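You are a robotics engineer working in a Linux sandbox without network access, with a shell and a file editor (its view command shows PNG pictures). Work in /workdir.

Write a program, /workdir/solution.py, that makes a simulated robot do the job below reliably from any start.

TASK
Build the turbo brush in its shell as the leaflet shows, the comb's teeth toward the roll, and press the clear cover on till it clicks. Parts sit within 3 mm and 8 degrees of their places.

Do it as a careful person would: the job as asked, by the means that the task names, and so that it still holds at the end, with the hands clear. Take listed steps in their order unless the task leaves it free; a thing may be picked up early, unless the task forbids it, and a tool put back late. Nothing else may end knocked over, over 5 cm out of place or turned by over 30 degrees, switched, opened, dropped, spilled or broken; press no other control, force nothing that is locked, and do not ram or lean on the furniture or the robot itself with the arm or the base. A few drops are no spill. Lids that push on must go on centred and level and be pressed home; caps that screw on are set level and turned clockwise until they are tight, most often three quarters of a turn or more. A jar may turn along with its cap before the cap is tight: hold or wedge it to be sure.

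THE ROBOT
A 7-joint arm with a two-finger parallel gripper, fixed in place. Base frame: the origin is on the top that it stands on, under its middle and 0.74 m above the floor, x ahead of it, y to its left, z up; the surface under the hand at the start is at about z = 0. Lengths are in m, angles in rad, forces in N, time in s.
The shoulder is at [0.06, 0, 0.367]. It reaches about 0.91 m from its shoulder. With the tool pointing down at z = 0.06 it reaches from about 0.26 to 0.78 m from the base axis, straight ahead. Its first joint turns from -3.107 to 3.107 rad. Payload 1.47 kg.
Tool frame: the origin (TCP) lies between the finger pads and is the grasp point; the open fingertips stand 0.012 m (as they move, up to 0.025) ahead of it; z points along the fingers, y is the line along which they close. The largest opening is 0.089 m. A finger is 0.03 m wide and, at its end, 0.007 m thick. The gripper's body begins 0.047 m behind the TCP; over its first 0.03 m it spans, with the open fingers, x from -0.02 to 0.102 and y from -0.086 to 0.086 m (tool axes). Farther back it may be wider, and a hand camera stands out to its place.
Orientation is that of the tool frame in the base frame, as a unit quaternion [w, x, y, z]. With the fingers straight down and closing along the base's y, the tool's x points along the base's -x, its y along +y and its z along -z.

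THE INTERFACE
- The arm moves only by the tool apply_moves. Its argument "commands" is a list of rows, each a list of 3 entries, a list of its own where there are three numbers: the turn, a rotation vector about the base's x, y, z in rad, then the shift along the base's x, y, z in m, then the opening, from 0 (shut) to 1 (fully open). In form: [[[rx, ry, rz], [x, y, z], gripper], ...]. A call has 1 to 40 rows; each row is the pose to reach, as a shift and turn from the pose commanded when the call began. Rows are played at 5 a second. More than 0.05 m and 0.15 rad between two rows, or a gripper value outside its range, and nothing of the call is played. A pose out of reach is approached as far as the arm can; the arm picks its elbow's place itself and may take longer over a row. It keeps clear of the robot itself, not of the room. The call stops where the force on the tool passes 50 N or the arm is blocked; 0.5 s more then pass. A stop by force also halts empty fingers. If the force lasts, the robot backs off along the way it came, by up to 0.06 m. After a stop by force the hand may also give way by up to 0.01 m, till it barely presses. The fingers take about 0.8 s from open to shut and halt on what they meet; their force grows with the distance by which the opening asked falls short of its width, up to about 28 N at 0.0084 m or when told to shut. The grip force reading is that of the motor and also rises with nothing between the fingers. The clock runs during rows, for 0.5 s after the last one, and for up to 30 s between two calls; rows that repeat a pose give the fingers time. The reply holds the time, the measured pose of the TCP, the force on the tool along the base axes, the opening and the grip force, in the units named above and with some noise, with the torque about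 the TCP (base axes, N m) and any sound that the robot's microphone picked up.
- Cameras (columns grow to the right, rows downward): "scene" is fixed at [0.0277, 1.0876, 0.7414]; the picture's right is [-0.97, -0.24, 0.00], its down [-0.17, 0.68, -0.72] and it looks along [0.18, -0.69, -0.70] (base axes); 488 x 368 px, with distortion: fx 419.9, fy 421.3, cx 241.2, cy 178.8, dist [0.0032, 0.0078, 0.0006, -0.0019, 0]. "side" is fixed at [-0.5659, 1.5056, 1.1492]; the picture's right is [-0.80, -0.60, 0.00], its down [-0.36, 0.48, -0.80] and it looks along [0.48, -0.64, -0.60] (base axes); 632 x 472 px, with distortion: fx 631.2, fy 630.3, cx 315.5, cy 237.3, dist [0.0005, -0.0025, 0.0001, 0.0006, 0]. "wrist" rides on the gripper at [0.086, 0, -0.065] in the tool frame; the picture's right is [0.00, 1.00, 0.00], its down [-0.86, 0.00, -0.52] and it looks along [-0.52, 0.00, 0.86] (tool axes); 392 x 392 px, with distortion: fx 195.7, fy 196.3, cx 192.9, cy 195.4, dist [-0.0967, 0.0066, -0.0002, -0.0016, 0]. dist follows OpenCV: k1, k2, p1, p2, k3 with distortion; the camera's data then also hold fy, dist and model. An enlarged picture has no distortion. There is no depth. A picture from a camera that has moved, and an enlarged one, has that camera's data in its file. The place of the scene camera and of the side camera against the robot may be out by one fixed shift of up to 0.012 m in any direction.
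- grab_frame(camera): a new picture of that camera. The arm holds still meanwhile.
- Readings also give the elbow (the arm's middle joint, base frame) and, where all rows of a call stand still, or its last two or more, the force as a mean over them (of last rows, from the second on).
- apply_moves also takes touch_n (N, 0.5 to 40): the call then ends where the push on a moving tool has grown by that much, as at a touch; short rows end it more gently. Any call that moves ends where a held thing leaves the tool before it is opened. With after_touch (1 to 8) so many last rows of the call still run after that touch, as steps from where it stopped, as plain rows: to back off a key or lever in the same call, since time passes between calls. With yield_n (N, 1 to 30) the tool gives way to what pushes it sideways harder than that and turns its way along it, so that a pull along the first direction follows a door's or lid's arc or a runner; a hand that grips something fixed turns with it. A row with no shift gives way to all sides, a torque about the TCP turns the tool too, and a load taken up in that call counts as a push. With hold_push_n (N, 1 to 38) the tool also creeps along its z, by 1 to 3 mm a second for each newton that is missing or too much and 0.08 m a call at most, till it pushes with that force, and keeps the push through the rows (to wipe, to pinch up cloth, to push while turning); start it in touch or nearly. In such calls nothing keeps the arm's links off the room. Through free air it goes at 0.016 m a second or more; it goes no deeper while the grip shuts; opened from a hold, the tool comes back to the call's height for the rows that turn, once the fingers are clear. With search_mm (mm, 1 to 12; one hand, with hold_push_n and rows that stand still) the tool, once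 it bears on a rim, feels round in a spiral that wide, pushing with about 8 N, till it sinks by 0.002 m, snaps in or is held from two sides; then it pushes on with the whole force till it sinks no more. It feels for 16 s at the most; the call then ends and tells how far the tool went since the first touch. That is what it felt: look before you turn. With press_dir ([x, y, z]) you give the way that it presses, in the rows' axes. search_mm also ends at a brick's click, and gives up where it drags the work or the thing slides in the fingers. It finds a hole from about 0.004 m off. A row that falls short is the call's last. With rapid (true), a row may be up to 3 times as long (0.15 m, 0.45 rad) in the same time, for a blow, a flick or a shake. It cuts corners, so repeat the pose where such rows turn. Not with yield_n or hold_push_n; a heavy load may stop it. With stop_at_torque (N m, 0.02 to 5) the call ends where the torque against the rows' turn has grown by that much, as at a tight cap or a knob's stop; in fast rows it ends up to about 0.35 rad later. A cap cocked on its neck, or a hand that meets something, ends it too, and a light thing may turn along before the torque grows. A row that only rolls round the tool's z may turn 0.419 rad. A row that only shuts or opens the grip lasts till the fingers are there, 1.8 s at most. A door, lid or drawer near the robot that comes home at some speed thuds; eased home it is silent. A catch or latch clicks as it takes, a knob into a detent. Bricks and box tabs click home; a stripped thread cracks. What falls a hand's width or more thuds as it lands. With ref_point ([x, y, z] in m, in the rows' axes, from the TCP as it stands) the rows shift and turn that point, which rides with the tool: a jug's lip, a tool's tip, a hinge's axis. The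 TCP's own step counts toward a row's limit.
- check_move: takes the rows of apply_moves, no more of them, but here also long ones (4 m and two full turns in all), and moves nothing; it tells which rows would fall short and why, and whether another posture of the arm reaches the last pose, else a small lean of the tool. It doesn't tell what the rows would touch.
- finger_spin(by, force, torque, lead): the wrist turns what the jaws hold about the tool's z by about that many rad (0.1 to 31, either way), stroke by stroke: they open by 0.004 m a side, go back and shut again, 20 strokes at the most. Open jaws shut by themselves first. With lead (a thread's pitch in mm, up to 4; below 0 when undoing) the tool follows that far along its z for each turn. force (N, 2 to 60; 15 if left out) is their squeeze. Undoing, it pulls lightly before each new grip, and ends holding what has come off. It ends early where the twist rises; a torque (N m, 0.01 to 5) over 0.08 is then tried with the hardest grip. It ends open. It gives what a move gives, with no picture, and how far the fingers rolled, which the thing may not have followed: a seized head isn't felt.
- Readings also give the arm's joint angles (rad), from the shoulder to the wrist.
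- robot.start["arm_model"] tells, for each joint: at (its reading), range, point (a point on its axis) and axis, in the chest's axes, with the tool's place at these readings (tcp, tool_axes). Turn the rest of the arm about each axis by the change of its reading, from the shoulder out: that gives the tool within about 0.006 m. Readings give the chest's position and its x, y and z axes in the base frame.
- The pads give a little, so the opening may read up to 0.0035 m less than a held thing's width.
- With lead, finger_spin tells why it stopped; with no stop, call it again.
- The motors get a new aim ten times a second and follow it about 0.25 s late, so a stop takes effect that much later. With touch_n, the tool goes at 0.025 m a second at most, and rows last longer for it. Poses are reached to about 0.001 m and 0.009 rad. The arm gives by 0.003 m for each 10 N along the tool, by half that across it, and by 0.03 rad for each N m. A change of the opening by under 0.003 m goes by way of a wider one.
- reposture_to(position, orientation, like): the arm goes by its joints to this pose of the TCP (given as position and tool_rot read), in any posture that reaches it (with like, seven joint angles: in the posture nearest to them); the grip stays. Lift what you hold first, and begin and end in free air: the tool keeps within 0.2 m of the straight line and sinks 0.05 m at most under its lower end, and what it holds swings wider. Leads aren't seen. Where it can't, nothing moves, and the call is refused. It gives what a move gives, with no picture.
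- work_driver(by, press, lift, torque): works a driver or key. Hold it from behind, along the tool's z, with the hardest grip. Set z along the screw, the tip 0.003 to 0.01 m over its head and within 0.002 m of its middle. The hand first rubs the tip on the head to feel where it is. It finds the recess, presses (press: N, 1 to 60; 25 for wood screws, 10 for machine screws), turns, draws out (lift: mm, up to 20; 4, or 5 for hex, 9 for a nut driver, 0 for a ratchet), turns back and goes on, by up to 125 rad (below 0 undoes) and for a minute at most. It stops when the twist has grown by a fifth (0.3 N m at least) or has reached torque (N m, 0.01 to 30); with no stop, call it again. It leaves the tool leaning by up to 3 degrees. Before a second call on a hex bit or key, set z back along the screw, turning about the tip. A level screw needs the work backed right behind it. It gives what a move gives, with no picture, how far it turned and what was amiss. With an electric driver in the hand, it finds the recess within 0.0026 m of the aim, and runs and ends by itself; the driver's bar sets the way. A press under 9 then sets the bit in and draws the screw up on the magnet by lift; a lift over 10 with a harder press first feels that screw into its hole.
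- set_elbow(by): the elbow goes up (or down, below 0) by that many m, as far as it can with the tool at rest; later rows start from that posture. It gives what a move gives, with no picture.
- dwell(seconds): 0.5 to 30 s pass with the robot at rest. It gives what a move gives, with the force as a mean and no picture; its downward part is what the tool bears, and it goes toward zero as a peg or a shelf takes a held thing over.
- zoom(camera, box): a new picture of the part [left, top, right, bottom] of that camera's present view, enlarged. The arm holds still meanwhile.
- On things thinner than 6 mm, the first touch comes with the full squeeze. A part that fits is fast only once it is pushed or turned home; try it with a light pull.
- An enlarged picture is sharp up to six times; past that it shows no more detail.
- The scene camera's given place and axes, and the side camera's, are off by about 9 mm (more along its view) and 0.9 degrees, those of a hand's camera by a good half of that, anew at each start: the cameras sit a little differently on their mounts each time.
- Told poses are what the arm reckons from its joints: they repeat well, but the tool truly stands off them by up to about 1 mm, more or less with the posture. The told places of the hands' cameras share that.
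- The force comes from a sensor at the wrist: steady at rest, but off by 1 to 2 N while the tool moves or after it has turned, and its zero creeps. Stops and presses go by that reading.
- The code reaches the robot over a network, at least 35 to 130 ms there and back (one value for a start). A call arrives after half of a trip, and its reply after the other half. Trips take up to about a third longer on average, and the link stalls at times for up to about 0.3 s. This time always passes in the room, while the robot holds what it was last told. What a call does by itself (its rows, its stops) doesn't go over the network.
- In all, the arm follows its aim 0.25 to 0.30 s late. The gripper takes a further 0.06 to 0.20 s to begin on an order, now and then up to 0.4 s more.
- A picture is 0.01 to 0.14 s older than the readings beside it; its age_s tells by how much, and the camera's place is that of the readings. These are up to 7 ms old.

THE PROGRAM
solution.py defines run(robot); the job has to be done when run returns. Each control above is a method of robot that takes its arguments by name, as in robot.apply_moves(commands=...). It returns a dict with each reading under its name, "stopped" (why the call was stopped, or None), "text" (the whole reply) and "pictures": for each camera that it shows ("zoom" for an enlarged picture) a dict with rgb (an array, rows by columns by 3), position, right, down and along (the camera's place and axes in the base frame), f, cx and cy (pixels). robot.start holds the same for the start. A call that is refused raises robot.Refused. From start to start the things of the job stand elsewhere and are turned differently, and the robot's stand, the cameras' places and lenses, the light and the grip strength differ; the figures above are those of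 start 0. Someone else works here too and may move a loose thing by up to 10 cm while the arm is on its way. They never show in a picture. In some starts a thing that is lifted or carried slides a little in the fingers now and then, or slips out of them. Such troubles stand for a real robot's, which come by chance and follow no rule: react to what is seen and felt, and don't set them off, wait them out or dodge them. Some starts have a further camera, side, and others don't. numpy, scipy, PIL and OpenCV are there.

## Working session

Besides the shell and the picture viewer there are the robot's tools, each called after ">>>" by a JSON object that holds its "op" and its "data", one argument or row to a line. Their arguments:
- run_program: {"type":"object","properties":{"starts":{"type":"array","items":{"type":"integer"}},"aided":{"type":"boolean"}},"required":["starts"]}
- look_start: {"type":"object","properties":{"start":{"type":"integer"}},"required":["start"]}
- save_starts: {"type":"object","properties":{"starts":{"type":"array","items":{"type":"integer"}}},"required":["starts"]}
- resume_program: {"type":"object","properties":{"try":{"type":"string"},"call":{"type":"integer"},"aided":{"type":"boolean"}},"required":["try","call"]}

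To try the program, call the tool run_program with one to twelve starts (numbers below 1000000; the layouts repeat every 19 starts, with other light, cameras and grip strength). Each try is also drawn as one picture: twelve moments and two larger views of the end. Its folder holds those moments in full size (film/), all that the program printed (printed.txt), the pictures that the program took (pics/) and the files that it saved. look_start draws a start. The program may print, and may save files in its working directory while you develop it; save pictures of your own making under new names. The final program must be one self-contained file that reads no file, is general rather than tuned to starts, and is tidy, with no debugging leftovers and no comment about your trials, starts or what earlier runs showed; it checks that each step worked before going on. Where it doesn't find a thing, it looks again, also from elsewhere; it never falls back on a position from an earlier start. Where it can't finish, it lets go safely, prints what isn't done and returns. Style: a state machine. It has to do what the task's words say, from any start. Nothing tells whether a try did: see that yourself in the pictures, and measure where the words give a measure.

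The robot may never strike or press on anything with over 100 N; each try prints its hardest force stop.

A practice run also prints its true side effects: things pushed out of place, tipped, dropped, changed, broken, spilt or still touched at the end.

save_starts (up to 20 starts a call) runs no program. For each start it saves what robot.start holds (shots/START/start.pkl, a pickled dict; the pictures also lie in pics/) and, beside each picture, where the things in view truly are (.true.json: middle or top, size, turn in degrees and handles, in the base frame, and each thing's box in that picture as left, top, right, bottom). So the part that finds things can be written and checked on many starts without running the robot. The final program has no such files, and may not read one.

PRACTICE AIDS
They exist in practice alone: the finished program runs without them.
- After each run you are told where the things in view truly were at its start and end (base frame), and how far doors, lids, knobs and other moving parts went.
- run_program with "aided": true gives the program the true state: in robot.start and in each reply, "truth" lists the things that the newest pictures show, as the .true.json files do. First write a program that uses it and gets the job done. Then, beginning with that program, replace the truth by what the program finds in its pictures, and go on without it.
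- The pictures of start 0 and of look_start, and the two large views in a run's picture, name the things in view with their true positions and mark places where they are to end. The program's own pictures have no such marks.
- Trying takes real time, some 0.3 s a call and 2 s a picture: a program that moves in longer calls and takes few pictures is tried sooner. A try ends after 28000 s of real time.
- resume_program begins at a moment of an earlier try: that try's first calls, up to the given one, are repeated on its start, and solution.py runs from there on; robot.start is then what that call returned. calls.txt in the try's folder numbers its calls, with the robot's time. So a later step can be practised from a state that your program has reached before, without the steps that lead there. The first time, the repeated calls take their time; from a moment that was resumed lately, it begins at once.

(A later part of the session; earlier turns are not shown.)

```bash
cd /workdir/dev; cat src/70_job*
```

```text
# ---------------------------------------------------------------------------------------------
# The job
# ---------------------------------------------------------------------------------------------

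State = enum.Enum('State', 'FIND_SHELL CALIBRATE SURVEY LOOK PLAN PICK CARRY SET_DOWN PRESS LET_GO REVIEW RECOVER PARK DONE')
MOST_SETBACKS = 30
MOST_PICKS = 14
PRESSES = (15, 25, 35)
NUDGES = ((0, 0), (0.5, 0), (-0.5, 0), (0, 0.6), (0, -0.6), (1, 0), (-1, 0), (0, 1.2), (0, -1.2), (1.6, 0), (-1.6, 0))
SLIPS = ([((x, 0, z), 0) for x, z in ((0, 0), (0, 2.5), (2.5, 0), (-2.5, 0), (0, 5), (5, 0), (-5, 0))]
         + [((0, 0, 0), side * angle) for angle in (5, 11, 18, 27, 38) for side in (-1, 1)])


class Job:
    """The state machine. Each state is a method that gives the next state, or raises a Setback."""

    def __init__(self, robot):
        self.arm = Arm(robot)
        self.scene = Scene(self.arm)
        self.cover = self.scene.parts[-1]
        self.shell_views, self.sides_used, self.shunned, self.nudges = [], [], [], []
        self.move = self.stance = None
        self.to_seat, self.reviewed, self.press_again = False, True, False
        self.setbacks, self.tries, self.presses, self.picks = 0, 0, 0, collections.Counter()

    @property
    def part(self):
        """The part whose turn it is."""
        return next((part for part in self.scene.parts if not part.seated), None)

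    def run(self):
        state = State.FIND_SHELL
        while state is not State.DONE:
            try:
                state = getattr(self, state.name.lower())()
            except Setback as setback:
                print(f'{state.name}: {setback}')
                self.setbacks += 1
                state = State.RECOVER if self.setbacks < MOST_SETBACKS + 8 else State.DONE
        missing = [part.name for part in self.scene.parts if not part.seated]
        print('Not in place: ' + ', '.join(missing) if missing else 'The brush is built and its cover is on.')

    def find_shell(self):
        arm, scene = self.arm, self.scene
        ahead = np.degrees(np.arctan2(arm.tool[1, 3], arm.tool[0, 3]))
        arm.move(shift(z=max(0, 370 - arm.tool[2, 3])) @ arm.tool)
        for bearing in sorted(range(-80, 81, 40), key=lambda bearing: abs(bearing - ahead)):
            target = carry(turn('z', bearing), (450, 0, 0))
            if scene.look_at(target, 480, [], slant=20, yaws=(bearing - 25, bearing + 25)):
                views = [arm.panorama()]
                arm.optics.table = table_colour(views)
                shell, _ = search(SHELL_ON_BOARD, [np.eye(4)], views, target, 450, scene.large[:1], scene.large[:1], level=True)
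                if shell and likeness(settle(Body(shell.model, shell.pose), views, scene.large[:1], reach=8), views, scene.large[:1]) > 0.53:
                    scene.shell, self.shell_views = shell, views
                    scene.large[1:] = [Body(LEAFLET, shell.pose @ shift(x, 315)) for x in (-60, 60)] + [Body(ROOM, shell.pose)]
                    return State.CALIBRATE
        raise Setback('the shell is not to be seen')

    def calibrate(self):
        """Fits the shell's place and the hand camera's true place together, in pictures from near and far."""
        scene, shell = self.scene, self.scene.shell
        close = scene.pictures_of(shell.corners, (330, 230, 330, 230, 230), [])
        self.fit_camera(close, (20, 8, 3))
        if len(close) < 3 or edge_support(shell, close) < 0.5:
            scene.shell, self.arm.optics.error = None, np.eye(4)
            raise Setback('the pictures of the shell do not agree')
        self.take_panoramas()
        self.fit_camera(scene.panoramas, (8, 3))
        scene.find_large_things()
        scene.find_small_things()
        return State.LOOK

    def fit_camera(self, views, reaches):
        self.shell_views += views
        for reach in reaches:
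            refine([self.scene.shell], self.shell_views, self.scene.large[:1], reach, (8, 8, 0.02, 0.02, 0.02, 2), (4, 4, 10, 1, 1, 1))

    def take_panoramas(self):
        """Pictures along the table, each time from other places."""
        scene = self.scene
        scene.panoramas, across = [], 20 - 130 * np.sin(len(self.sides_used) / 2)
        for x in (-240, -80, 80, 240):
            used = self.sides_used[-1:] + self.sides_used[-4:-3]
            if scene.look_at(carry(scene.shell.pose, (x, across, 0)), 450, used, slant=10):
                scene.panoramas.append(self.arm.panorama())
            self.sides_used += used[-1:]
        if len(scene.panoramas) < 2:
            raise Setback('the table cannot be seen')
        self.arm.optics.table = table_colour(scene.panoramas)

    def survey(self):
        self.take_panoramas()
        self.scene.find_small_things()
        return State.LOOK

    def look(self):
        """Finds the part's exact pose in close pictures from two sides, or from four if those leave doubt."""
        scene, part = self.scene, self.part
        if not part.body:
            raise Setback(f'the {part.name} is not to be seen')
        if not self.reviewed and not scene.is_on_shell(part.body):
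            return State.REVIEW
        body, part.body = part.body, None
        views, used, others = [], [], scene.others()
        for distances in (220, 220), (250, 250):
            more = scene.pictures_of(np.vstack([body.corners, body.middle + box(*[(-24, 24)] * 3)]), distances, used)
            if scene.is_on_shell(body):
                scene.register(more)
            views += more
            body = locate(body, part.rests, views, others)
            if likeness(body, views, others) > 0.6:
                break
        if likeness(body, views, others) < CONVINCING:
            raise Setback(f'the {part.name} is not where it was')
        part.body = rested(body)
        beside = [other for other in scene.site(part, body.pose).beside if other is not scene.shell]
        refine(beside, views, [body, scene.shell], 2.5, (1, 1, 0.3, 0.2, 0.2, 1))
        if not self.is_in_place(part) or part is self.cover and 'snap' not in self.arm.heard and self.presses < len(PRESSES):
            return State.PLAN
        part.seated, self.shunned = True, []
        if self.part is self.cover:
            self.reviewed, self.arm.heard = False, ''
        return State.LOOK if self.part else State.PARK

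    def is_in_place(self, part, tolerance=2.2):
        distance, angle = part.model.apart(part.body.pose, self.scene.seat(part))
        return distance < tolerance and angle < 5

    def plan(self):
        scene, part = self.scene, self.part
        self.picks[part.name] += 1
        if self.picks[part.name] > MOST_PICKS:
            return State.PARK
        self.press_again = part is self.cover and self.is_in_place(part, 4.5) and self.presses < len(PRESSES)
        for _ in range(12):
            move = self.choose_move()
            if not move:
                break
            ends = move.pick, move.site.stance(move.grip.shut)
            if all(self.arm.reaches(pose) for stance in ends for pose in (stance.tool, stance.loaded.hover, stance.empty.hover)):
                self.move, self.to_seat, self.tries = move, move.site.landmark is scene.shell, 0
                return State.PICK
        raise Setback(f'there is no way to grip the {part.name}')

    def choose_move(self):
        """Toward the part's seat if there is a way, else out into the open; if it can be, not in a grip that has failed."""
        scene, part = self.scene, self.part
        start, stop_lists = scene.site(part, part.body.pose), scene.stops(part)
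        goal = scene.site(part, shift(z=part.release) @ scene.seat(part), scene.shell)
        for shunned in (self.shunned, [])[:1 + bool(self.shunned)]:
            routes = (route(start, goal, stops, count, shunned=shunned)[0] for count in (1, 2) for stops in stop_lists)
            move = next(filter(None, routes), None) or move_into_the_open(start, scene.dumps(part, on_table(part.model, start.pose)), shunned)
            if move:
                return move
        return None

    def pick(self):
        arm, scene, part, stance, grip = self.arm, self.scene, self.part, self.move.pick, self.move.grip
        body, others = part.body, scene.others(part)
        on_body = inverse(body.pose) @ stance.tool
        arm.set_gap(stance.opening)
        self.shunned.append(stance.tool)
        scene.travel(stance.empty.hover, stance.empty.joints)
        arm.glide(stance.empty.near)
        view = arm.picture_of(body.corners, 1.5)
        refine([body], [view], others, 1.5, (0.4, 0.4, 0.3, 0.5, 0.5, 0.5))
        if edge_support(body, [view], others) < 0.5:
            refine([body], [view], others, 4.0, (0.8, 0.8, 0.4, 0.5, 0.5, 0.5))
        if edge_support(body, [view], others) < 0.4:
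            raise Setback(f'the {part.name} is no longer where it was')
        target = arm.tool @ inverse(view.tool) @ body.pose @ on_body
        arm.glide(target, pace=5, short=1.8)
        if grip.feel:
            arm.move(target @ shift(z=grip.feel), pace=0.5, touch_n=2)
        arm.set_gap(0)
        if not grip.fits(arm.gap):
            arm.set_gap(max(stance.opening, arm.gap + 4))
            raise Setback(f'the fingers did not close on the {part.name} as they should')
        across, _, along = carry(inverse(arm.tool), target[:3, 3])
        part.body = Body(part.model, shift(across, 0, along) @ inverse(grip.shut.pose), held=True)
        if self.press_again:
            self.stance = stance
            return State.PRESS
        arm.glide(shift(z=25) @ target, pace=5, force=12)
        self.check_hold()
        self.shunned.pop()
        arm.glide(stance.loaded.hover, force=12)
        return State.CARRY

    def check_hold(self):
        if self.arm.gap < 1:
            raise Setback(f'the {self.part.name} has slipped out')

    def look_in_hand(self):
        """Finds how the part sits between the fingers now: it may have slid or turned along them."""
        arm, part, others = self.arm, self.part, self.scene.others()
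        view = arm.picture_of(carry(arm.tool, part.body.corners), 1.3)
        self.check_hold()
        before, best = part.body.pose, 0.0
        for slide, angle in SLIPS:
            if best < 0.5 or abs(angle) < 10 and part.model is not COMB:
                trial = Body(part.model, shift(*slide) @ PADS @ turn('y', angle) @ inverse(PADS) @ before, held=True)
                refine([trial], [view], others, 2.5, IN_HAND)
                score = edge_support(trial, [view], others)
                if score > max(best + 0.05, 0.35):
                    part.body, best = trial, score
        if not best and self.to_seat:
            raise Setback(f'the {part.name} sits strangely in the fingers')
        return view

    def stance_for_load(self, site):
        """The stance at the site for the part as it is held now, or None."""
        grip = Grip(inverse(self.part.body.pose), min(self.move.grip.shut.width, self.arm.gap + 0.5))
        return site.stance(grip, 0) or site.stance(grip, -0.8) or site.stance(grip, -2)

    def carry(self):
        self.look_in_hand()
        self.stance = self.stance_for_load(self.move.site)
        if not self.stance:
            raise Setback(f'the {self.part.name} cannot be set down there as it is held')
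        self.scene.travel(self.stance.loaded.hover, self.stance.loaded.joints)
        self.check_hold()
        self.arm.glide(shift(z=22) @ self.stance.tool)
        self.nudges = list(NUDGES)
        return State.SET_DOWN

    def set_down(self):
        """Lowers the part by what one picture shows of it and of its place. Where it catches, it is tried a little aside."""
        arm, part, place, landmark = self.arm, self.part, self.stance.place, self.move.site.landmark
        view = self.look_in_hand()
        drift = arm.tool @ inverse(view.tool) @ drift_of(landmark, view, [part.body] + self.scene.small()) if landmark else np.eye(4)
        nudge = shift(*place[:3, 0] * self.nudges[0][0] + np.cross((0, 0, 1), place[:3, 0]) * self.nudges.pop(0)[1])
        goal = nudge @ drift @ part.model.nearest_alike(place, arm.tool @ part.body.pose) @ inverse(part.body.pose)
        if not self.to_seat:
            arm.move(shift(z=16) @ goal, shift(z=-8) @ goal, pace=2, touch_n=2.5)
            self.check_hold()
            return State.LET_GO
        if part.model is COMB:
            goal = self.feel_for_holder(goal)
        else:
            arm.glide(shift(z=19) @ goal, pace=3)
        arm.move(shift(z=0 if part.release else -2) @ goal, pace=2, touch_n=3)
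        self.check_hold()
        if part is self.cover and arm.tool[2, 3] - goal[2, 3] < 4:
            return State.PRESS
        if arm.tool[2, 3] - goal[2, 3] < 2:
            self.look_in_hand()
            distance, angle = part.model.apart(arm.tool @ part.body.pose, drift @ place)
            if distance < 2 and angle < 4:
                return State.LET_GO
        if not self.nudges:
            self.tries += 1
            raise Setback(f'the {part.name} does not go in')
        arm.move(shift(z=22 + goal[2, 3] - arm.tool[2, 3]) @ arm.aim, pace=4)
        return State.SET_DOWN

    def feel_for_holder(self, goal):
        """The camera sees the held comb only edge-on. So one end dips into its holder and feels for the wall; that corrects the goal."""
        arm, held = self.arm, self.part.body.pose
        side = np.sign(held[0, 0])
        corner = goal @ held @ shift(49.8 * side)

        def dipped(outward, up, angle=6):
            return corner @ shift(side * outward, 0, up) @ turn('y', side * angle) @ inverse(corner) @ goal

        arm.glide(dipped(-2.5, 19), pace=3)
        if not arm.move(dipped(-2.5, 7), pace=2, touch_n=3) and arm.move(dipped(3.5, 7), pace=0.7, touch_n=2):
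            outward = side * corner[:3, 0] @ (arm.tool - dipped(0, 7))[:3, 3]
            goal = dipped(outward, 0, 0)
            arm.move(shift(z=6) @ goal, pace=1, touch_n=3)
        return goal

    def press(self):
        self.arm.push(PRESSES[self.presses % len(PRESSES)])
        self.presses += 1
        return State.LET_GO

    def let_go(self):
        arm, part, stance = self.arm, self.part, self.stance
        correction, lies = arm.tool @ inverse(stance.tool), arm.tool @ part.body.pose
        arm.set_gap(max(stance.opening, arm.gap + 3.5))
        part.body = Body(part.model, shift(z=-part.release) @ stance.place if self.to_seat else lies)
        arm.move(correction @ stance.empty.near, pace=5)
        arm.move(stance.empty.hover)
        return State.LOOK

    def review(self):
        """Makes sure that the parts in the shell still sit in their places: after a mishap, and before the cover goes on."""
        scene, seated = self.scene, [part for part in self.scene.parts if part.seated]
        views = scene.pictures_of(carry(scene.shell.pose, SHELL.corners), (230, 230, 230) if seated else (), [])
        scene.register(views)
        for part in seated:
            refine([part.body], views, scene.others(part), 2.5, (1, 1, 1, 3, 3, 3))
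            part.seated = self.is_in_place(part) and likeness(part.body, views, scene.others(part)) > 0.35
        self.reviewed = True
        return State.LOOK

    def recover(self):
        """Backs off. A held part gets two more tries and is then put aside; a lost one is searched for."""
        arm, scene, part = self.arm, self.scene, self.part
        if not scene.shell:
            return State.FIND_SHELL if self.setbacks < 3 else State.PARK
        if part and part.body and part.body.held:
            self.reviewed = False
            arm.wait()
            part.body = part.body if arm.gap > 1 else None
        holding = part and part.body and part.body.held
        self.back_off(along_fingers=not holding)
        if not holding:
            if not part or self.setbacks >= MOST_SETBACKS:
                return State.PARK
            return State.LOOK if part.body else State.SURVEY
        self.tries += 1
        if self.tries <= 2 and self.setbacks < MOST_SETBACKS:
            return State.CARRY
        as_it_is, hanging = (on_table(part.model, tool @ part.body.pose) for tool in (arm.tool, POINTING_DOWN))
        site = next(filter(self.stance_for_load, scene.dumps(part, as_it_is, shift(z=6) @ hanging)), None)
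        if site and self.tries <= 5:
            self.move, self.to_seat = self.move._replace(site=site), False
            return State.CARRY
        arm.move(shift(z=-arm.tool[2, 3]) @ arm.tool, pace=5, touch_n=3)
        arm.set_gap(arm.gap + 10)
        part.body = None
        return State.RECOVER

    def back_off(self, along_fingers):
        arm = self.arm
        if along_fingers and carry(arm.tool, self.scene.outline_of_hand())[:, 2].min() < TRAVEL_HEIGHT:
            arm.move(arm.tool @ shift(z=-30), pace=5, touch_n=15)
        rise = CARRY_HEIGHT - carry(arm.tool, self.scene.outline_of_hand())[:, 2].min()
        if rise > 0:
            arm.move(shift(z=rise) @ arm.tool, pace=5, touch_n=15)

    def park(self):
        self.back_off(along_fingers=True)
        self.arm.move(self.arm.tool @ shift(z=-60), touch_n=15)
        return State.DONE


def run(robot):
    Job(robot).run()
```

```bash
cd /workdir/dev; cat src/50_plan*
```

```text
# ---------------------------------------------------------------------------------------------
# The parts, and the ways to grip and move them
# ---------------------------------------------------------------------------------------------

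CARRY_HEIGHT = 85.0
STEEPEST_LEAN = 64.0

Stance = collections.namedtuple('Stance', 'cost place tool opening empty loaded')
Stance.__doc__ = "How the hand stands at a part: both poses, the opening, and the ways in with an empty and a loaded hand."
Way = collections.namedtuple('Way', 'hover joints near')
Way.__doc__ = "The tool's pose and the joint angles at carrying height, and the pose from which the last stretch begins."
Move = collections.namedtuple('Move', 'cost grip pick site')


class Grip:
    """The tool's pose in a part's frame, the part's width there, and how poor a hold that is.

    For a shallow grip the fingers feel some mm further for the ground. One that is set on askew
    becomes another grip as the fingers shut. A rough one only serves to lift the part out of a
    tight place: it is not known how the part will sit in it."""

    def __init__(self, pose, width, cost=0.0, feel=0.0, becomes=None, rough=False):
        self.pose, self.width, self.cost, self.feel, self.shut, self.rough = pose, width, cost, feel, becomes or self, rough

    def fits(self, gap):
        return (1.5 if self.rough else 0.88 * self.shut.width - 1.5) < gap < self.width + 1.5


def grips(frame, width, depths, leans=range(-50, 51, 10), cost=0.0, asides=(0, 6, -6, 11, -11, 13.5, -13.5), feel=0.0):
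    """Grips that come down the frame's z and close along its y. The fingertips go one of the depths past its origin, best the first."""
    return [Grip(frame @ turn('y', 180 + lean) @ turn('z', flip) @ shift(aside, 0, depth - finger_reach(width)), width,
                 cost + (aside / 13) ** 2 + 1.5 * abs(1 - depth / depths[0]), feel)
            for lean, flip, aside, depth in itertools.product(leans, (0, 180), asides, depths)]


def askew(grip, angle, depth):
    """The grip turned about the edge of a plate that reaches depth between the fingers."""
    edge = shift(z=finger_reach(grip.width) - depth)
    width = grip.width / np.cos(np.radians(angle)) + depth * np.tan(np.radians(abs(angle)))
    tool = grip.pose @ edge @ turn('x', angle) @ shift(0, np.sign(angle) * (width - grip.width) / 2) @ inverse(edge)
    return Grip(tool, width, grip.cost + 1 + (angle / 20) ** 2, becomes=grip)


def comb_grips():
    """By a long edge, straight or askew; or, if it lies flat, across its height."""
    found = [grip for x in (0, -18, 18, -32, 32) for grip in grips(shift(x, 0, 26.7), 3, (4, 5, 2.5), cost=abs(x) / 25)]
    for x in (0, -18, 18):
        straight = grips(shift(x, 0, 26.7), 3, (4, 2.5), range(-20, 21, 10), abs(x) / 25, [0])
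        found += [askew(grip, side * angle, 6) for grip in straight for side in (1, -1) for angle in (10, 20, 28, 36)]
    for x, face, tilt in itertools.product((0, -15, 15, -28, 28), (90, -90), (0, 15, -15)):
        frame = shift(x, 0, 15) @ turn('x', face + tilt) @ shift(z=1.5 - 15 * np.sin(np.radians(abs(tilt))))
        for leans, asides in ([0], [0]), ((15, -15, 30, -30), (13.5, -13.5)):
            found += grips(frame, 30.2, (4, 2.3, 1.2), leans, 2 + abs(x) / 25 + abs(tilt) / 30, asides, feel=2.0)
    return found


def rough_grips(body):
    """Grips from any side on which the pads meet the body about squarely."""
    found, cloud = [], carry(body.pose, thinned(body.model.cloud, 600))
    leans = [np.eye(4)] + [turn('z', side) @ turn('y', lean) @ turn('z', -side) for lean in (20, 40) for side in range(0, 360, 45)]
    for lean, yaw in itertools.product(leans, range(0, 360, 15)):
        axes = lean @ turn('z', yaw) @ POINTING_DOWN
        points = cloud @ axes[:3, :3]
        for aside, depth in itertools.product((0, -0.5, 0.5, -0.9, 0.9), (2.2, 4, 7, 12, 19, 27)):
            x = points[:, 0].mean() + aside * (np.ptp(points[:, 0]) / 2 + 5)
            slab = points[np.abs(points[:, 0] - x) < 15.5]
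            tip = slab[:, 2].min(initial=np.inf) + depth
            between, well_in = slab[slab[:, 2] < tip], slab[slab[:, 2] < tip - 1.2]
            if len(well_in) < 8 or not np.ptp(between[:, 1]) - 0.7 < np.ptp(well_in[:, 1]) < 70:
                continue
            low, high = between[:, 1].min(), between[:, 1].max()
            across = between[between[:, 1] > high - 1].mean(0) - between[between[:, 1] < low + 1].mean(0)
            skew = np.hypot(across[0], across[2]) / max(across[1], 1)
            if skew < 0.6:
                tool = axes @ shift(x, (low + high) / 2, tip - finger_reach(high - low))
                found.append(Grip(inverse(body.pose) @ tool, high - low, 4 * skew + 2 * aside ** 2 + 12 / depth, 1.5, rough=True))
    return found


def on_table(model, pose):
    """The pose, moved so that the model touches the table with its middle over the origin."""
    x, y, _ = carry(pose, model.centre)
    return shift(-x, -y, -carry(pose, model.corners)[:, 2].min()) @ pose


def rested(body):
    """The body as it was seen; but one that lies on the table touches it exactly, a block with a whole face."""
    pose, axis = body.pose, np.abs(body.pose[2, :3]).argmax()
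    if body.corners[:, 2].min() > 2:
        return body
    if body.model is BLOCK and abs(pose[2, axis]) > 0.996:
        pose = twist(np.r_[0, 0, 0, np.cross(pose[2, axis] * pose[:3, axis], (0, 0, 1))]) @ pose
    return Body(body.model, shift(*body.middle[:2]) @ on_table(body.model, pose))


class Part:
    """A part of the brush and, once it has been seen, its body.

    seat is its pose in the shell's frame; it is let go as much as release above it. rests are the
    ways in which it may lie about; the first few, as many as steady, will do to put it down."""

    def __init__(self, name, model, seat, rests, steady, holds, release=0.0):
        self.name, self.model, self.seat, self.rests, self.release = name, model, seat, rests, release
        self.stable = [on_table(model, rest) for rest in rests[:steady]]
        self.grips = holds
        self.body, self.seated = None, False


def make_parts():
    """The parts in the leaflet's order."""
    def tilts(*angles):
        return [turn('y', angle) for angle in angles]

    across, around, flat, round_ = turn('z', 90), range(-180, 180, 15), (5, 7, 4, 2.5), (7, 10, 5, 4, 2.5)
    block = [grip for closing, width, cost in ((across, 8, 0.0), (np.eye(4), 16, 0.3)) for height in (21.5, 17, 10, 4)
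             for grip in grips(shift(z=height) @ closing, width, flat, around, cost)]
    block_rests = tilts(0, 90) + [turn('x', 90), turn('x', 180)]
    return [
        Part('first bearing block', BLOCK, shift(-67.3, -46, 13), block_rests, 3, block),
        Part('second bearing block', BLOCK, shift(67.3, -46, 13), block_rests, 3, block),
        Part('comb', COMB, shift(0, -69, 13), [np.eye(4), turn('x', 90), turn('x', -75)], 0, comb_grips()),
        Part('brush roll', ROLL, shift(0, -46, 28), tilts(0), 1,
             [grip for x in (0, -25, 30) for grip in grips(shift(x), 32, round_, cost=abs(x) / 25)], release=7.5),
        Part('gear', GEAR, shift(-56.25, -16, 35.7), tilts(0, 30, 56, 90), 1,
             grips(shift(z=14) @ across, 8, flat, [0]) + grips(np.eye(4), 37.6, round_, cost=1.0)),
        Part('turbine', TURBINE, shift(-16.35, 11, 35.7), tilts(0, -17, 60, -60), 1, grips(shift(16.3), 42.9, round_)),
        Part('hose neck', NECK, shift(0, 72.6, 35.5) @ across, tilts(2.8, 90, -90), 1,
             grips(np.eye(4), 35, round_) + grips(shift(z=13) @ across, 66, flat, [0], cost=1.5)),
        Part('cover', COVER, shift(0, -14, 21), tilts(0), 1,
             grips(shift(0, -4, 52) @ across, 13.6, flat) + grips(shift(0, -3.4, 52), 41, flat, cost=1.0))]


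def is_clear(points, bodies, margin):
    return all(body.distance(points).min() > margin for body in bodies)


def hand_points(tool, gap):
    hand = hand_model(round(gap))
    return carry(tool, np.vstack([hand.corners, thinned(hand.cloud, 300)]))


def lean_cost(cosines):
    """What it costs to lean the tool so far from straight down."""
    leans = np.degrees(np.arccos(np.clip(cosines, -1, 1)))
    return np.where(leans < STEEPEST_LEAN, (leans / 40) ** 2, np.inf)


class Site:
    """A pose of a part among the other things, where the hand may take it or leave it. landmark is the body that it rests in."""

    def __init__(self, arm, part, pose, small, large, landmark=None):
        self.arm, self.part, self.pose, self.large, self.landmark = arm, part, pose, large, landmark
        middle = carry(pose, part.model.centre)
        self.beside = [body for body in small if body.distance(middle[None])[0] < part.model.radius + 30]
        cloud = np.vstack([carry(body.pose, body.model.cloud) for body in small])
        away = np.linalg.norm(cloud - middle, axis=1) - part.model.radius
        self.cloud = np.vstack([cloud[away < 30], cloud[(away >= 30) & (away < 200)][::7]])
        self.own = thinned(part.model.cloud, 1000)
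        self.places = pose @ part.model.alike
        self.downs = -self.places[:, 2, :3]
        self.stances, self.out_of_reach = {}, set()

    def least_costs(self, holds):
        return lean_cost((np.array([grip.pose[:3, 2] for grip in holds]) @ self.downs.T).max(1))

    def clearance(self, tool, gap):
        """How near the hand comes to the table and the small things, up to 5 mm."""
        hand = hand_model(round(gap))
        corners = carry(tool, hand.corners)
        least = min([5.0, corners[:, 2].min()] + [body.distance(corners[hand.corners[:, 2] > 0]).min() for body in self.beside])
        if least < -3:
            return least
        near = carry(inverse(tool), self.cloud[self.cloud @ tool[:3, 2] < tool[:3, 3] @ tool[:3, 2] + finger_reach(gap) + 5])
        back = np.maximum(-near[:, 2], 0)
        near = near[(np.abs(near[:, 1]) < gap / 2 + 20 + back) & (np.abs(near[:, 0]) < np.where(back < 40, 21, 110))]
        return hand.distance(near).min(initial=least)

    def stance(self, grip, margin=0.4):
        """The best stance for this grip that clears everything by the margin, or None."""
        if (grip, margin) not in self.stances:
            costs, best = lean_cost(self.downs @ grip.pose[:3, 2]), None
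            for index in np.argsort(costs):
                bound = best.cost - 0.05 if best else np.inf
                if costs[index] < bound:
                    best = self._try(grip, self.places[index], costs[index], bound, margin) or best
            self.stances[grip, margin] = best
        return self.stances[grip, margin]

    def _try(self, grip, place, cost, bound, margin):
        tool = place @ grip.pose
        posture = (np.round(tool[:3, :3], 2) + 0).tobytes(), (np.round(tool[:3, 3] / 20) + 0).tobytes()
        if posture in self.out_of_reach:
            return None
        shut = self.clearance(tool, grip.width)
        if shut < margin or margin > 0 and hand_model(round(grip.width + 2)).distance(carry(inverse(grip.pose), self.own)).min() < 0:
            return None
        rooms = {play: min(shut, self.clearance(tool, grip.width + 2 * play)) for play in (5.5, 3.5, 2)}
        play = max(rooms, key=lambda play: min(play, 1.5 * (rooms[play] - margin) + 0.6) + play / 100)
        opening = grip.width + 2 * play
        room = min(rooms[play], *(self.clearance(shift(z=up) @ tool, grip.width) for up in (6, 14)),
                   self.clearance(tool @ shift(z=-12), opening))
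        cost += 0.5 * max(0, 3 - room) + 0.1 * (5.5 - play)
        if room < margin or cost >= bound or not is_clear(hand_points(tool, opening), self.large, 5 + 2 * margin):
            return None
        joints = self.arm.solve(tool)
        if joints is None or not is_clear(self.arm.forearm(joints), self.large, 45):
            self.out_of_reach.add(posture)
            return None
        load = carry(inverse(grip.shut.pose), thinned(self.own, 150))
        empty = self._way(tool @ shift(z=-30), joints, opening, load[:0], margin)
        loaded = empty and self._way(shift(z=25) @ tool, joints, grip.width, load, margin)
        if not loaded:
            return None
        cost += 2 * max(0, 0.35 - min(self.arm.slack(angles) for angles in (joints, empty.joints, loaded.joints)))
        cost += 0.15 * max(0, 25 - min(self.large[0].distance(hand_points(pose, opening)).min() for pose in (tool, loaded.hover)))
        return Stance(cost, place, tool, opening, empty, loaded) if cost < bound else None

    def _way(self, near, joints, gap, load, margin):
        """A free way from carrying height to a pose near the part: straight down, or else along the fingers."""
        points = np.vstack([hand_points(np.eye(4), gap), load])
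        rise = max(CARRY_HEIGHT - carry(near, points)[:, 2].min(), 15)
        for back in np.array([0, 0, 1.0]), near[:3, 2] / near[2, 2]:
            poses = [shift(*part * rise * back) @ near for part in (0, 0.2, 0.5, 1)]
            if all(is_clear(carry(pose, points), self.large, 5 + 2 * margin) and self.clearance(pose, gap) > margin
                   and (not len(load) or pose is poses[0] or is_clear(carry(pose, load), self.beside, margin)) for pose in poses):
                there = self.arm.solve(poses[-1], joints)
                if there is not None:
                    return Way(poses[-1], there, near)
        return None


def best_move(start, end, holds, bound=np.inf, shunned=()):
    """A cheap way under bound to take a part from one site to another in one of these grips, or None."""
    best, at_end = None, np.array([grip.cost for grip in holds]) + end.least_costs([grip.shut for grip in holds])
    least = at_end + start.least_costs(holds)
    for index in np.argsort(least):
        grip = holds[index]
        if least[index] >= bound:
            break
        pick = start.stance(grip)
        if pick and pick.cost + at_end[index] < bound and not any(
                np.abs(untwist(inverse(tool) @ pick.tool) / (12, 12, 2, 0.1, 0.1, 0.1)).max() < 1 for tool in shunned):
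            place = end.stance(grip.shut)
            if place and grip.cost + pick.cost + place.cost < bound:
                best = Move(grip.cost + pick.cost + place.cost, grip, pick, end)
                bound = 0.9 * best.cost - 0.1
    return best


def route(start, goal, stops, most_stops, bound=np.inf, shunned=()):
    """The first move of a cheap way to the goal, and what the whole way costs. At a stop the grip is changed."""
    move = best_move(start, goal, start.part.grips, bound, shunned)
    cost = move.cost if move else bound
    for stop in stops if most_stops and not (move and cost < 7) else ():
        first = stop is not start and best_move(start, stop, start.part.grips, 0.85 * cost - 1, shunned)
        if first:
            onward, rest = route(stop, goal, stops, most_stops - 1, 0.85 * cost - 1 - first.cost)
            if onward:
                move, cost = first, first.cost + 1 + rest
    return move, cost


def move_into_the_open(start, stops, shunned):
    """A move in any grip to the first of the stops that can be reached."""
    holds = start.part.grips + rough_grips(start.part.body)
    return next(filter(None, (best_move(start, stop, holds, shunned=shunned) for stop in stops)), None)
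```

```bash
cd /workdir/dev; cat src/60_scene* src/20_models*
```

```text
# ---------------------------------------------------------------------------------------------
# The table: what stands on it, where to look from, and how to get there
# ---------------------------------------------------------------------------------------------

TRAVEL_HEIGHT = 70.0
SIGHT = 20.0  # the hand camera sees past the fingers at this angle to them
CONVINCING = 0.45
TABLE_GRID = box(range(-450, 451, 10), range(-270, 221, 10), [0])


class Scene:
    def __init__(self, arm):
        self.arm, self.parts = arm, make_parts()
        self.large = [Body(STAND, np.eye(4))]
        self.shell, self.boards, self.panoramas, self.clutter = None, [], [], None

    def small(self, but=None):
        """The bodies that lie on the table."""
        bodies = [self.shell, *self.boards] + [part.body for part in self.parts if part is not but]
        return [body for body in bodies if body and not body.held]

    def others(self, but=None):
        return self.small(but) + self.large[:1]

    def site(self, part, pose, landmark=None):
        return Site(self.arm, part, pose, self.small(part), self.large, landmark)

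    def seat(self, part):
        return self.shell.pose @ part.seat

    def is_on_shell(self, body):
        return bool(np.all(np.abs(carry(inverse(self.shell.pose), body.middle)[:2]) < 95))

    def outline_of_hand(self):
        """Points of the hand and of what it holds, in the tool frame."""
        loads = [part.body.corners for part in self.parts if part.body and part.body.held]
        return np.vstack([hand_points(np.eye(4), self.arm.gap), *loads])

    def travel(self, pose, joints):
        """Takes the tool to the pose. If the robot won't swing from or to a tight place, straight stretches lead out and in."""
        arm = self.arm
        if self._swing(pose, joints):
            return
        for stretch in 70, 140:
            arm.glide(self._doorway(arm.aim, arm.joints, 70)[0], short=70)
            if self._swing(*self._doorway(pose, joints, stretch)):
                arm.glide(pose)
                return
        arm.barred.append(pose)
        raise NoWay('there is no free way for the arm')

    def _doorway(self, pose, joints, stretch):
        """A pose and joint angles with more room, a straight stretch higher up and nearer to the middle of the reach."""
        radial = (pose[:3, 3] - self.arm.pivots[1]) * (1, 1, 0)
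        outward = unit(radial) * np.clip(480 - np.linalg.norm(radial), -stretch, stretch)
        for step in outward + (0, 0, stretch), outward, (0, 0, stretch):
            door = shift(*step) @ pose
            there = self.arm.solve(door, joints)
            if there is not None and self._is_free(self._steps(joints, there)):
                return door, there
        return pose, joints

    def _swing(self, pose, joints):
        """Swings the arm to the pose, well over the table and wide of the large things; tells whether it got there."""
        for share in (0, 0.06, 0.13, 0.25, 0.5, 1):
            ends = [self.arm.joints, joints]
            tucked = [angles + share * ([angles[0], -0.2, 0, 2.0, angles[4], 1.0 * np.sign(angles[5]), angles[6]] - angles)
                      for angles in ends]
            stages = [ends[0], *tucked[:2 * bool(share)], ends[1]]
            if self._is_free(np.vstack([self._steps(*leg) for leg in zip(stages, stages[1:])])):
                stops = [stop for leg in zip(stages, stages[1:]) for stop in self._stops(*leg)][:-1]
                if all(self.arm.swing(self.arm.forward(stop)[0], stop) for stop in stops) and self.arm.swing(pose, joints):
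                    return True
                if share > 0.1:
                    break
        return False

    @staticmethod
    def _steps(start, end):
        return np.linspace(start, end, int(np.abs(end - start).max() / 0.06) + 3)

    def _is_free(self, path):
        outline = self.outline_of_hand()
        points = np.array([carry(self.arm.forward(joints)[0], outline) for joints in path])
        forearm = np.array([self.arm.forearm(joints) for joints in path])
        heights = points[..., 2].min(1) - TRAVEL_HEIGHT
        rooms = [body.distance(cloud.reshape(-1, 3)).reshape(len(path), -1).min(1) - margin
                 for body in self.large for cloud, margin in ((points, 20), (forearm, 60))]
        return all(room.min() > min(0, room[0] - 1, room[-1] - 1) for room in [heights, *rooms])

    def _stops(self, start, end):
        """Cuts a swing into pieces that stay near their straight lines, as the robot demands."""
        track = np.array([self.arm.forward(joints)[0][:3, 3] for joints in self._steps(start, end)])
        bulge = np.linalg.norm(track - np.linspace(track[0], track[-1], len(track)), axis=1).max()
        if bulge < 140 and track[:, 2].min() > track[[0, -1], 2].min() - 30:
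            return [end]
        return self._stops(start, (start + end) / 2) + self._stops((start + end) / 2, end)

    def view_pose(self, target, distance, yaw, slant):
        """The tool's pose from which the camera looks at the target, slant degrees off straight down."""
        pose = turn('z', yaw) @ turn('y', SIGHT - slant) @ POINTING_DOWN
        pose[:3, 3] = target - carry(pose, self.arm.mount[:3, 3] + carry(turn('y', -SIGHT), (0, 0, distance)))
        return pose

    def look_at(self, target, distance, used, slant=25, yaws=range(0, 360, 30)):
        """Takes the camera to where it sees the target, if it can from another side than those used, and notes that side."""
        options = []
        for yaw, steeper, farther in itertools.product(yaws, (0, 17), (0, 70)):
            pose = self.view_pose(target, distance + farther, yaw, slant + steeper)
            eye, hand = carry(pose, self.arm.mount[:3, 3]), hand_points(pose, self.arm.gap)
            sameness = sum(max(0, 100 - abs((yaw - other + 180) % 360 - 180)) for other in used)
            in_sight = is_clear(np.linspace(eye, target, 30), [body for body in self.large if body.model is not ROOM], 0)
            if in_sight and hand[:, 2].min() > CARRY_HEIGHT and is_clear(hand, self.large, 25):
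                options.append((sameness / 15 + steeper / 10 + farther / 40, yaw, pose))
        reachable = []
        for cost, yaw, pose in sorted(options, key=lambda option: option[0]):
            joints = self.arm.solve(pose) if len(reachable) < 8 else None
            if joints is not None and is_clear(self.arm.forearm(joints), self.large, 60):
                effort = 0.4 * np.abs(joints - self.arm.joints).max() + 5 * max(0, 0.3 - self.arm.slack(joints))
                reachable.append((cost + effort, yaw, pose, joints))
        for _, yaw, pose, joints in sorted(reachable, key=lambda option: option[0]):
            with contextlib.suppress(NoWay):
                self.travel(pose, joints)
                used.append(yaw)
                return True
        return False

    def pictures_of(self, points, distances, used):
        """Pictures of the points, from a new side at each of the distances."""
        middle = (points.min(0) + points.max(0)) / 2
        return [self.arm.picture_of(points) for distance in distances if self.look_at(middle, distance, used)]

    def register(self, views):
        """Corrects the places of the pictures by what they show of the shell."""
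        for view in views:
            back = inverse(drift_of(self.shell, view, self.others()))
            view.told, view.tool = back @ view.told, back @ view.tool

    def find_large_things(self):
        """The leaflet leans behind the shell, before the wall."""
        guesses = [Body(LEAFLET, self.shell.pose @ shift(x, y)) for x in range(-80, 81, 4) for y in range(304, 337, 4)]
        leaflet = max(guesses, key=lambda guess: edge_support(guess, self.panoramas))
        refine([leaflet], self.panoramas, [], 8, ON_LEVEL)
        self.large[1:] = [leaflet, Body(ROOM, self.shell.pose)]

    def find_small_things(self):
        """Searches the panoramas for the parts that aren't in place yet, and for the boards that they come on."""
        loose = [part for part in self.parts if not part.seated]
        self.boards = []
        for part in loose:
            part.body = None
        for part in sorted(loose, key=lambda part: ['green', 'orange', 'red', 'purple', 'grey', 'brass'].index(part.model.main_colour)):
            hiding = self.large[:2] + [other.body for other in self.parts if other.body]
            body, score = search(part.model, part.rests, self.panoramas, self.shell.middle, 520, hiding + [self.shell], hiding)
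            part.body = body if score > 0.25 else None
        first, second = self.parts[:2]
        if first in loose and second in loose and second.body and (not first.body or self.is_on_shell(second.body)):
            first.body, second.body = second.body, first.body
        for model in COMB_BOARD, AXLE_BOARD:
            known = self.large[:2] + self.small()
            body, score = search(model, [np.eye(4)], self.panoramas, self.shell.middle, 520, known, known, level=True)
            self.boards += [body] * (score > 0.35)
        self.find_clutter()

    def find_clutter(self):
        """Notes the points of the table that aren't seen to be bare, although none of the parts lies there."""
        spots = carry(self.shell.pose, TABLE_GRID)
        bare, seen = np.zeros(len(spots)), np.full(len(spots), 0.2)
        for view in self.panoramas:
            visible = view.sees(spots, self.large[:1])
            bare += visible * sample(view.colours['table'], view.project(spots[None])[0])[0] / 255
            seen += visible
        clear_of_parts = np.min([part.body.distance(spots + (0, 0, 5)) for part in self.parts if part.body], axis=0, initial=99) > 20
        self.clutter = np.vstack([spots[(bare / seen < 0.35) & clear_of_parts], self.shell.middle])

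    def bare_spots(self, part):
        """Three poses on the table, well inside its edges, where there is room for the part and the arm reaches it well."""
        spots = carry(self.shell.pose, TABLE_GRID)
        room = np.min([KDTree(self.clutter).query(spots)[0]] + [body.distance(spots + (0, 0, 5)) for body in self.small(part)], axis=0)
        elbow_room = np.min([body.distance(spots + (0, 0, 80)) for body in self.large], axis=0)
        room = np.minimum(room, elbow_room - 60) - 0.8 * part.model.radius
        inside = np.all(np.abs(TABLE_GRID[:, :2]) < (390, 215), axis=1)
        awkward = np.abs(np.linalg.norm(spots[:, :2] - self.arm.pivots[1, :2], axis=1) - 530)
        merit = np.minimum(room, 70) / 20 - 10 * (room < 10) + np.minimum(elbow_room, 250) / 200 + 5 * inside - (awkward / 130) ** 2
        for _ in range(3):
            best = spots[np.argmax(merit)]
            merit -= 4 * (np.linalg.norm(spots - best, axis=1) < 110)
            yield shift(*best) @ turn('z', np.degrees(np.arctan2(*(best - self.arm.pivots[1])[1::-1])))

    def table_sites(self, part, rests):
        """For each bare spot, a list of sites with the part in one of these poses, turned this way and that."""
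        return [[self.site(part, spot @ turn('z', yaw) @ rest) for rest in rests for yaw in (45, 135, 225, 315)]
                for spot in self.bare_spots(part)]

    def stops(self, part):
        """Lists of sites where the part can wait for another grip. The comb waits flat on the holders of its board, where its edges are free."""
        if part.model is COMB:
            return [[self.site(part, board.pose @ shift(z=23.5) @ turn('x', face) @ shift(z=-15), board)
                     for board in self.boards if board.model is COMB_BOARD for face in (90, -90)]]
        return self.table_sites(part, part.stable)

    def dumps(self, part, *poses):
        """Sites in the open for a part that stays about as it is in one of the poses."""
        return sum(self.table_sites(part, [*poses, *part.stable]), [])


# ---------------------------------------------------------------------------------------------
# The things of the job and the robot's hand. The shell's y points to its neck, z = 0 is the table.
# ---------------------------------------------------------------------------------------------

def fork(thickness, width, notch, foot, seat, top, chamfer):
    """An upright with a notch for an axle along x."""
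    ends = (-thickness / 2, thickness / 2)
    prong = [(notch / 2, foot), (width / 2, foot), (width / 2, top), (notch / 2 + chamfer, top), (notch / 2, top - 3)]
    return both_sides([prism('x', ends, prong)], 'y') + [box(ends, (-notch / 2, notch / 2), (foot, seat))]


def comb_holder(foot):
    cheek = prism('x', (45.4, 50.5), [(2, foot), (4.5, foot), (4.5, foot + 13), (3.3, foot + 13), (2, foot + 10.3)])
    return both_sides([cheek], 'y') + [box((50.5, 53.5), (-4.5, 4.5), (foot, foot + 13))]


def neck_cradle(foot, top):
    """A trough along y."""
    ends = (-18.8, 18.8)
    cheek = prism('y', ends, [(7.3, foot), (21.9, foot), (21.9, top), (18.8, top), (7.3, top - 11.5)])
    return both_sides([cheek]) + [box((-7.3, 7.3), ends, (foot, top - 11.5))]


def make_shell():
    path = np.array([(0, -82), (78, -82), (86, -74), (86, 10), (36, 54), (21.9, 54)])
    inner = inset(path, 6.25)
    half = walls(path, [(0, 9), (0, 21), (4.5, 21), (4.5, 9)]) + walls(path, [(4.5, 9), (4.5, 26.9), (6.25, 26.9), (6.25, 9)])
    half += [prism('z', (9, 13), [*inner[:3], (79.75, -59), (0, -59)]), box((61.15, 79.75), (-59, -33), (9, 13)),
             prism('z', (9, 13), [(0, -33), (79.75, -33), *inner[3:5], (0, inner[4, 1])])]
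    socket = (both_sides([prism('y', (-10.9, 10.9), [(4.3, 13), (6.2, 13), (6.2, 20), (4.3, 18)])])
              + both_sides([prism('x', (-6.2, 6.2), [(8.4, 13), (10.9, 13), (10.9, 20), (8.4, 17.5)])], 'y'))
    half += moved(shift(67.3, -46), socket) + moved(shift(0, -69), comb_holder(13))
    solids = both_sides(half) + moved(shift(0, 63.15), neck_cradle(9, 28.9)) + [box((-19.7, 19.7), (37.3, 39.1), (13, 16.8))]
    for x, y in (-67, -16), (-45.5, -16), (-45.5, 11), (22.8, 11):
        solids += moved(shift(x, y), fork(4, 12.7, 6.8, 13, 32.7, 42, 1.75))
    return Model(3.0, dark=solids)


def make_cover():
    path = np.array([(0, -68), (78, -68), (86, -60), (86, 24), (36, 68), (23, 68)])
    roof = (30.6, 31.8, 44.8, 44)
    dome = [(side * x, y, z) for (x, y), top in zip(path[1:], roof) for side in (-1, 1) for z in (6, top)]
    handle = prism('x', (-6.8, 6.8), [(-25.3, 37.2), (17.7, 43.8), (13.7, 58), (-21.8, 58)])
    rim = both_sides(walls(path, [(0, 0), (0, 6), (2.2, 6), (2.2, 0)]))
    return Model(3.0, contrast=0.7, purple=[handle], clear=[np.array(dome)], rim=rim)


def finger_reach(gap):
    """How far the fingertips stand ahead of the tool's origin."""
    return np.sqrt(55 ** 2 - (gap / 2 - 9) ** 2) - 29.9


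@functools.lru_cache(maxsize=None)
def hand_model(gap):
    """The fingers at this opening, their links and the gripper's body, in the tool frame."""
    y, z = gap / 2, finger_reach(gap)
    finger = [box((-15.5, 15.5), (y, y + 7.4), (z - 39, z)), box((-9, 9), (y, y + 14.3), (z - 39, z - 9)),
              prism('x', (-15.5, 15.5), [(y + 2, z - 39), (y + 14, z - 39), (y + 18, z - 46), (27, -78), (13, -78)]),
              prism('x', (-9, 9), [(y + 14, z - 39), (y + 34, z - 57), (y + 42, z - 70), (45, -95), (20, -76)])]
    housing = np.vstack([box((-20, 20), (-42, 42), (-47,)), box((-37, 37), (-50, 50), (-85, -150))])
    return Model(12.0, dark=both_sides(finger, 'y') + [housing, box((-60, -37), (-17, 17), (-120, -80))],
                 clear=[box((70, 102), (-17, 17), (-100, -47)), box((30, 80), (-8, 8), (-150, -90)), rod('z', (-290, -150), 96, 8)])


SPINS = [turn('x', angle) for angle in range(0, 360, 10)]
SHELL = make_shell()
SHELL_BOARD = Model(4.0, wood=[box((-99.8, 99.8), (-97.8, 95.7), (0, 8.6))],
                    white=both_sides([box((86.7, 96.4), (-65.9, 7.8), (8.6, 17.5))])
                    + [box((-29.8, 29.8), (-92.5, -82.7), (8.6, 17.5)), box((-18, 18), (82.2, 91.8), (8.6, 17.5))])
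SHELL_ON_BOARD = Model(4.0, dark=SHELL.solids, wood=SHELL_BOARD.solids[:1], white=SHELL_BOARD.solids[1:])
AXLE_BOARD = Model(4.0, wood=[box((-85, 85), (-130, 130), (0, 9))] + moved(shift(36, 81), neck_cradle(9, 28))
                   + [solid for x, y in ((-67.3, -95), (67.3, -95), (-31.2, -15), (37.2, -15), (-55.7, 75), (-34.2, 75))
                      for solid in moved(shift(x, y), fork(4, 12.7, 6.8, 9, 31, 37, 1.75))])
COMB_BOARD = Model(4.0, dark=[box((-75, 75), (-78, 22), (0, 9))] + both_sides(comb_holder(9)))
ROOM = Model(200.0, clear=[box((-900, 1200), (445, 900), (0, 1200)), prism('x', (400, 1200), [(215, 0), (415, 275), (415, 0)]),
                           prism('y', (-130, 220), [(450, 0), (450, 25), (680, 100), (1200, 300), (1200, 0)])])
LEAFLET = Model(15.0, white=[prism('x', (-210, 210), [(-96, 0), (96, 265), (96, 0)])])
STAND = Model(8.0, dark=[box((-140, 139), (-130, 216), (68, 103)), rod('z', (0, 68), 220),
                         carry(shift(-85, 160), rod('z', (103, 600), 70, 8))],
              white=moved(shift(60), [rod('z', (103, 116), 130), rod('z', (116, 240), 104), rod('z', (240, 430), 190)]))

BLOCK = Model(1.2, [np.eye(4), turn('z', 180)], brass=fork(8, 16, 6.7, 0, 12, 25, 2.8))
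COMB = Model(1.8, [np.eye(4), shift(z=30) @ turn('y', 180)], red=[box((-49.8, 49.8), (-1.5, 1.5), (0, 30))]
             + [prism('x', (x - 1.1, x + 1.1), [(1.3, 7.65), (5.5, 15), (1.3, 22.35)]) for x in range(-40, 41, 5)])
ROLL = Model(2.0, SPINS, purple=[rod('x', (-48.1, -45), 32.1, 28), rod('x', (-45, 56.9), 21, 24),
                                 rod('x', (56.9, 60), 32.1, 28), rod('x', (60, 63.1), 10.8, 16)],
             white=[rod('x', (-60.1, -52), 27.2), rod('x', (-63.1, -48), 10.8, 16)], steel=[rod('x', (-73.8, 73.8), 5.8, 16)])
GEAR = Model(1.5, SPINS + [turn('z', 180) @ spin for spin in SPINS],
             orange=[rod('x', (-8.35, 8.35), 10.8, 16), rod('x', (-4, 4), 37.6, 32)], steel=[rod('x', (-14.6, 14.6), 5.8, 16)])
TURBINE = Model(2.0, SPINS, green=[rod('x', (-26.4, -22.3), 10.8, 16), rod('x', (0.3, 32.4), 42.9, 32), rod('x', (32.4, 36.4), 10.8, 16)],
                brass=[rod('x', (-43.6, -35.6), 19.3)], steel=[rod('x', (-35.6, 44.4), 5.8, 16)])
NECK = Model(2.0, SPINS, grey=[rod('x', (-33, -28.7), 41, 32), rod('x', (-28.7, 33), 35, 32)],
             mark=[rod('x', (-33.1, 33.1), 30, 32)] + [rod('x', (x, x + 1.3), 35.6, 32) for x in (19, 23, 27)])
COVER = make_cover()
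```

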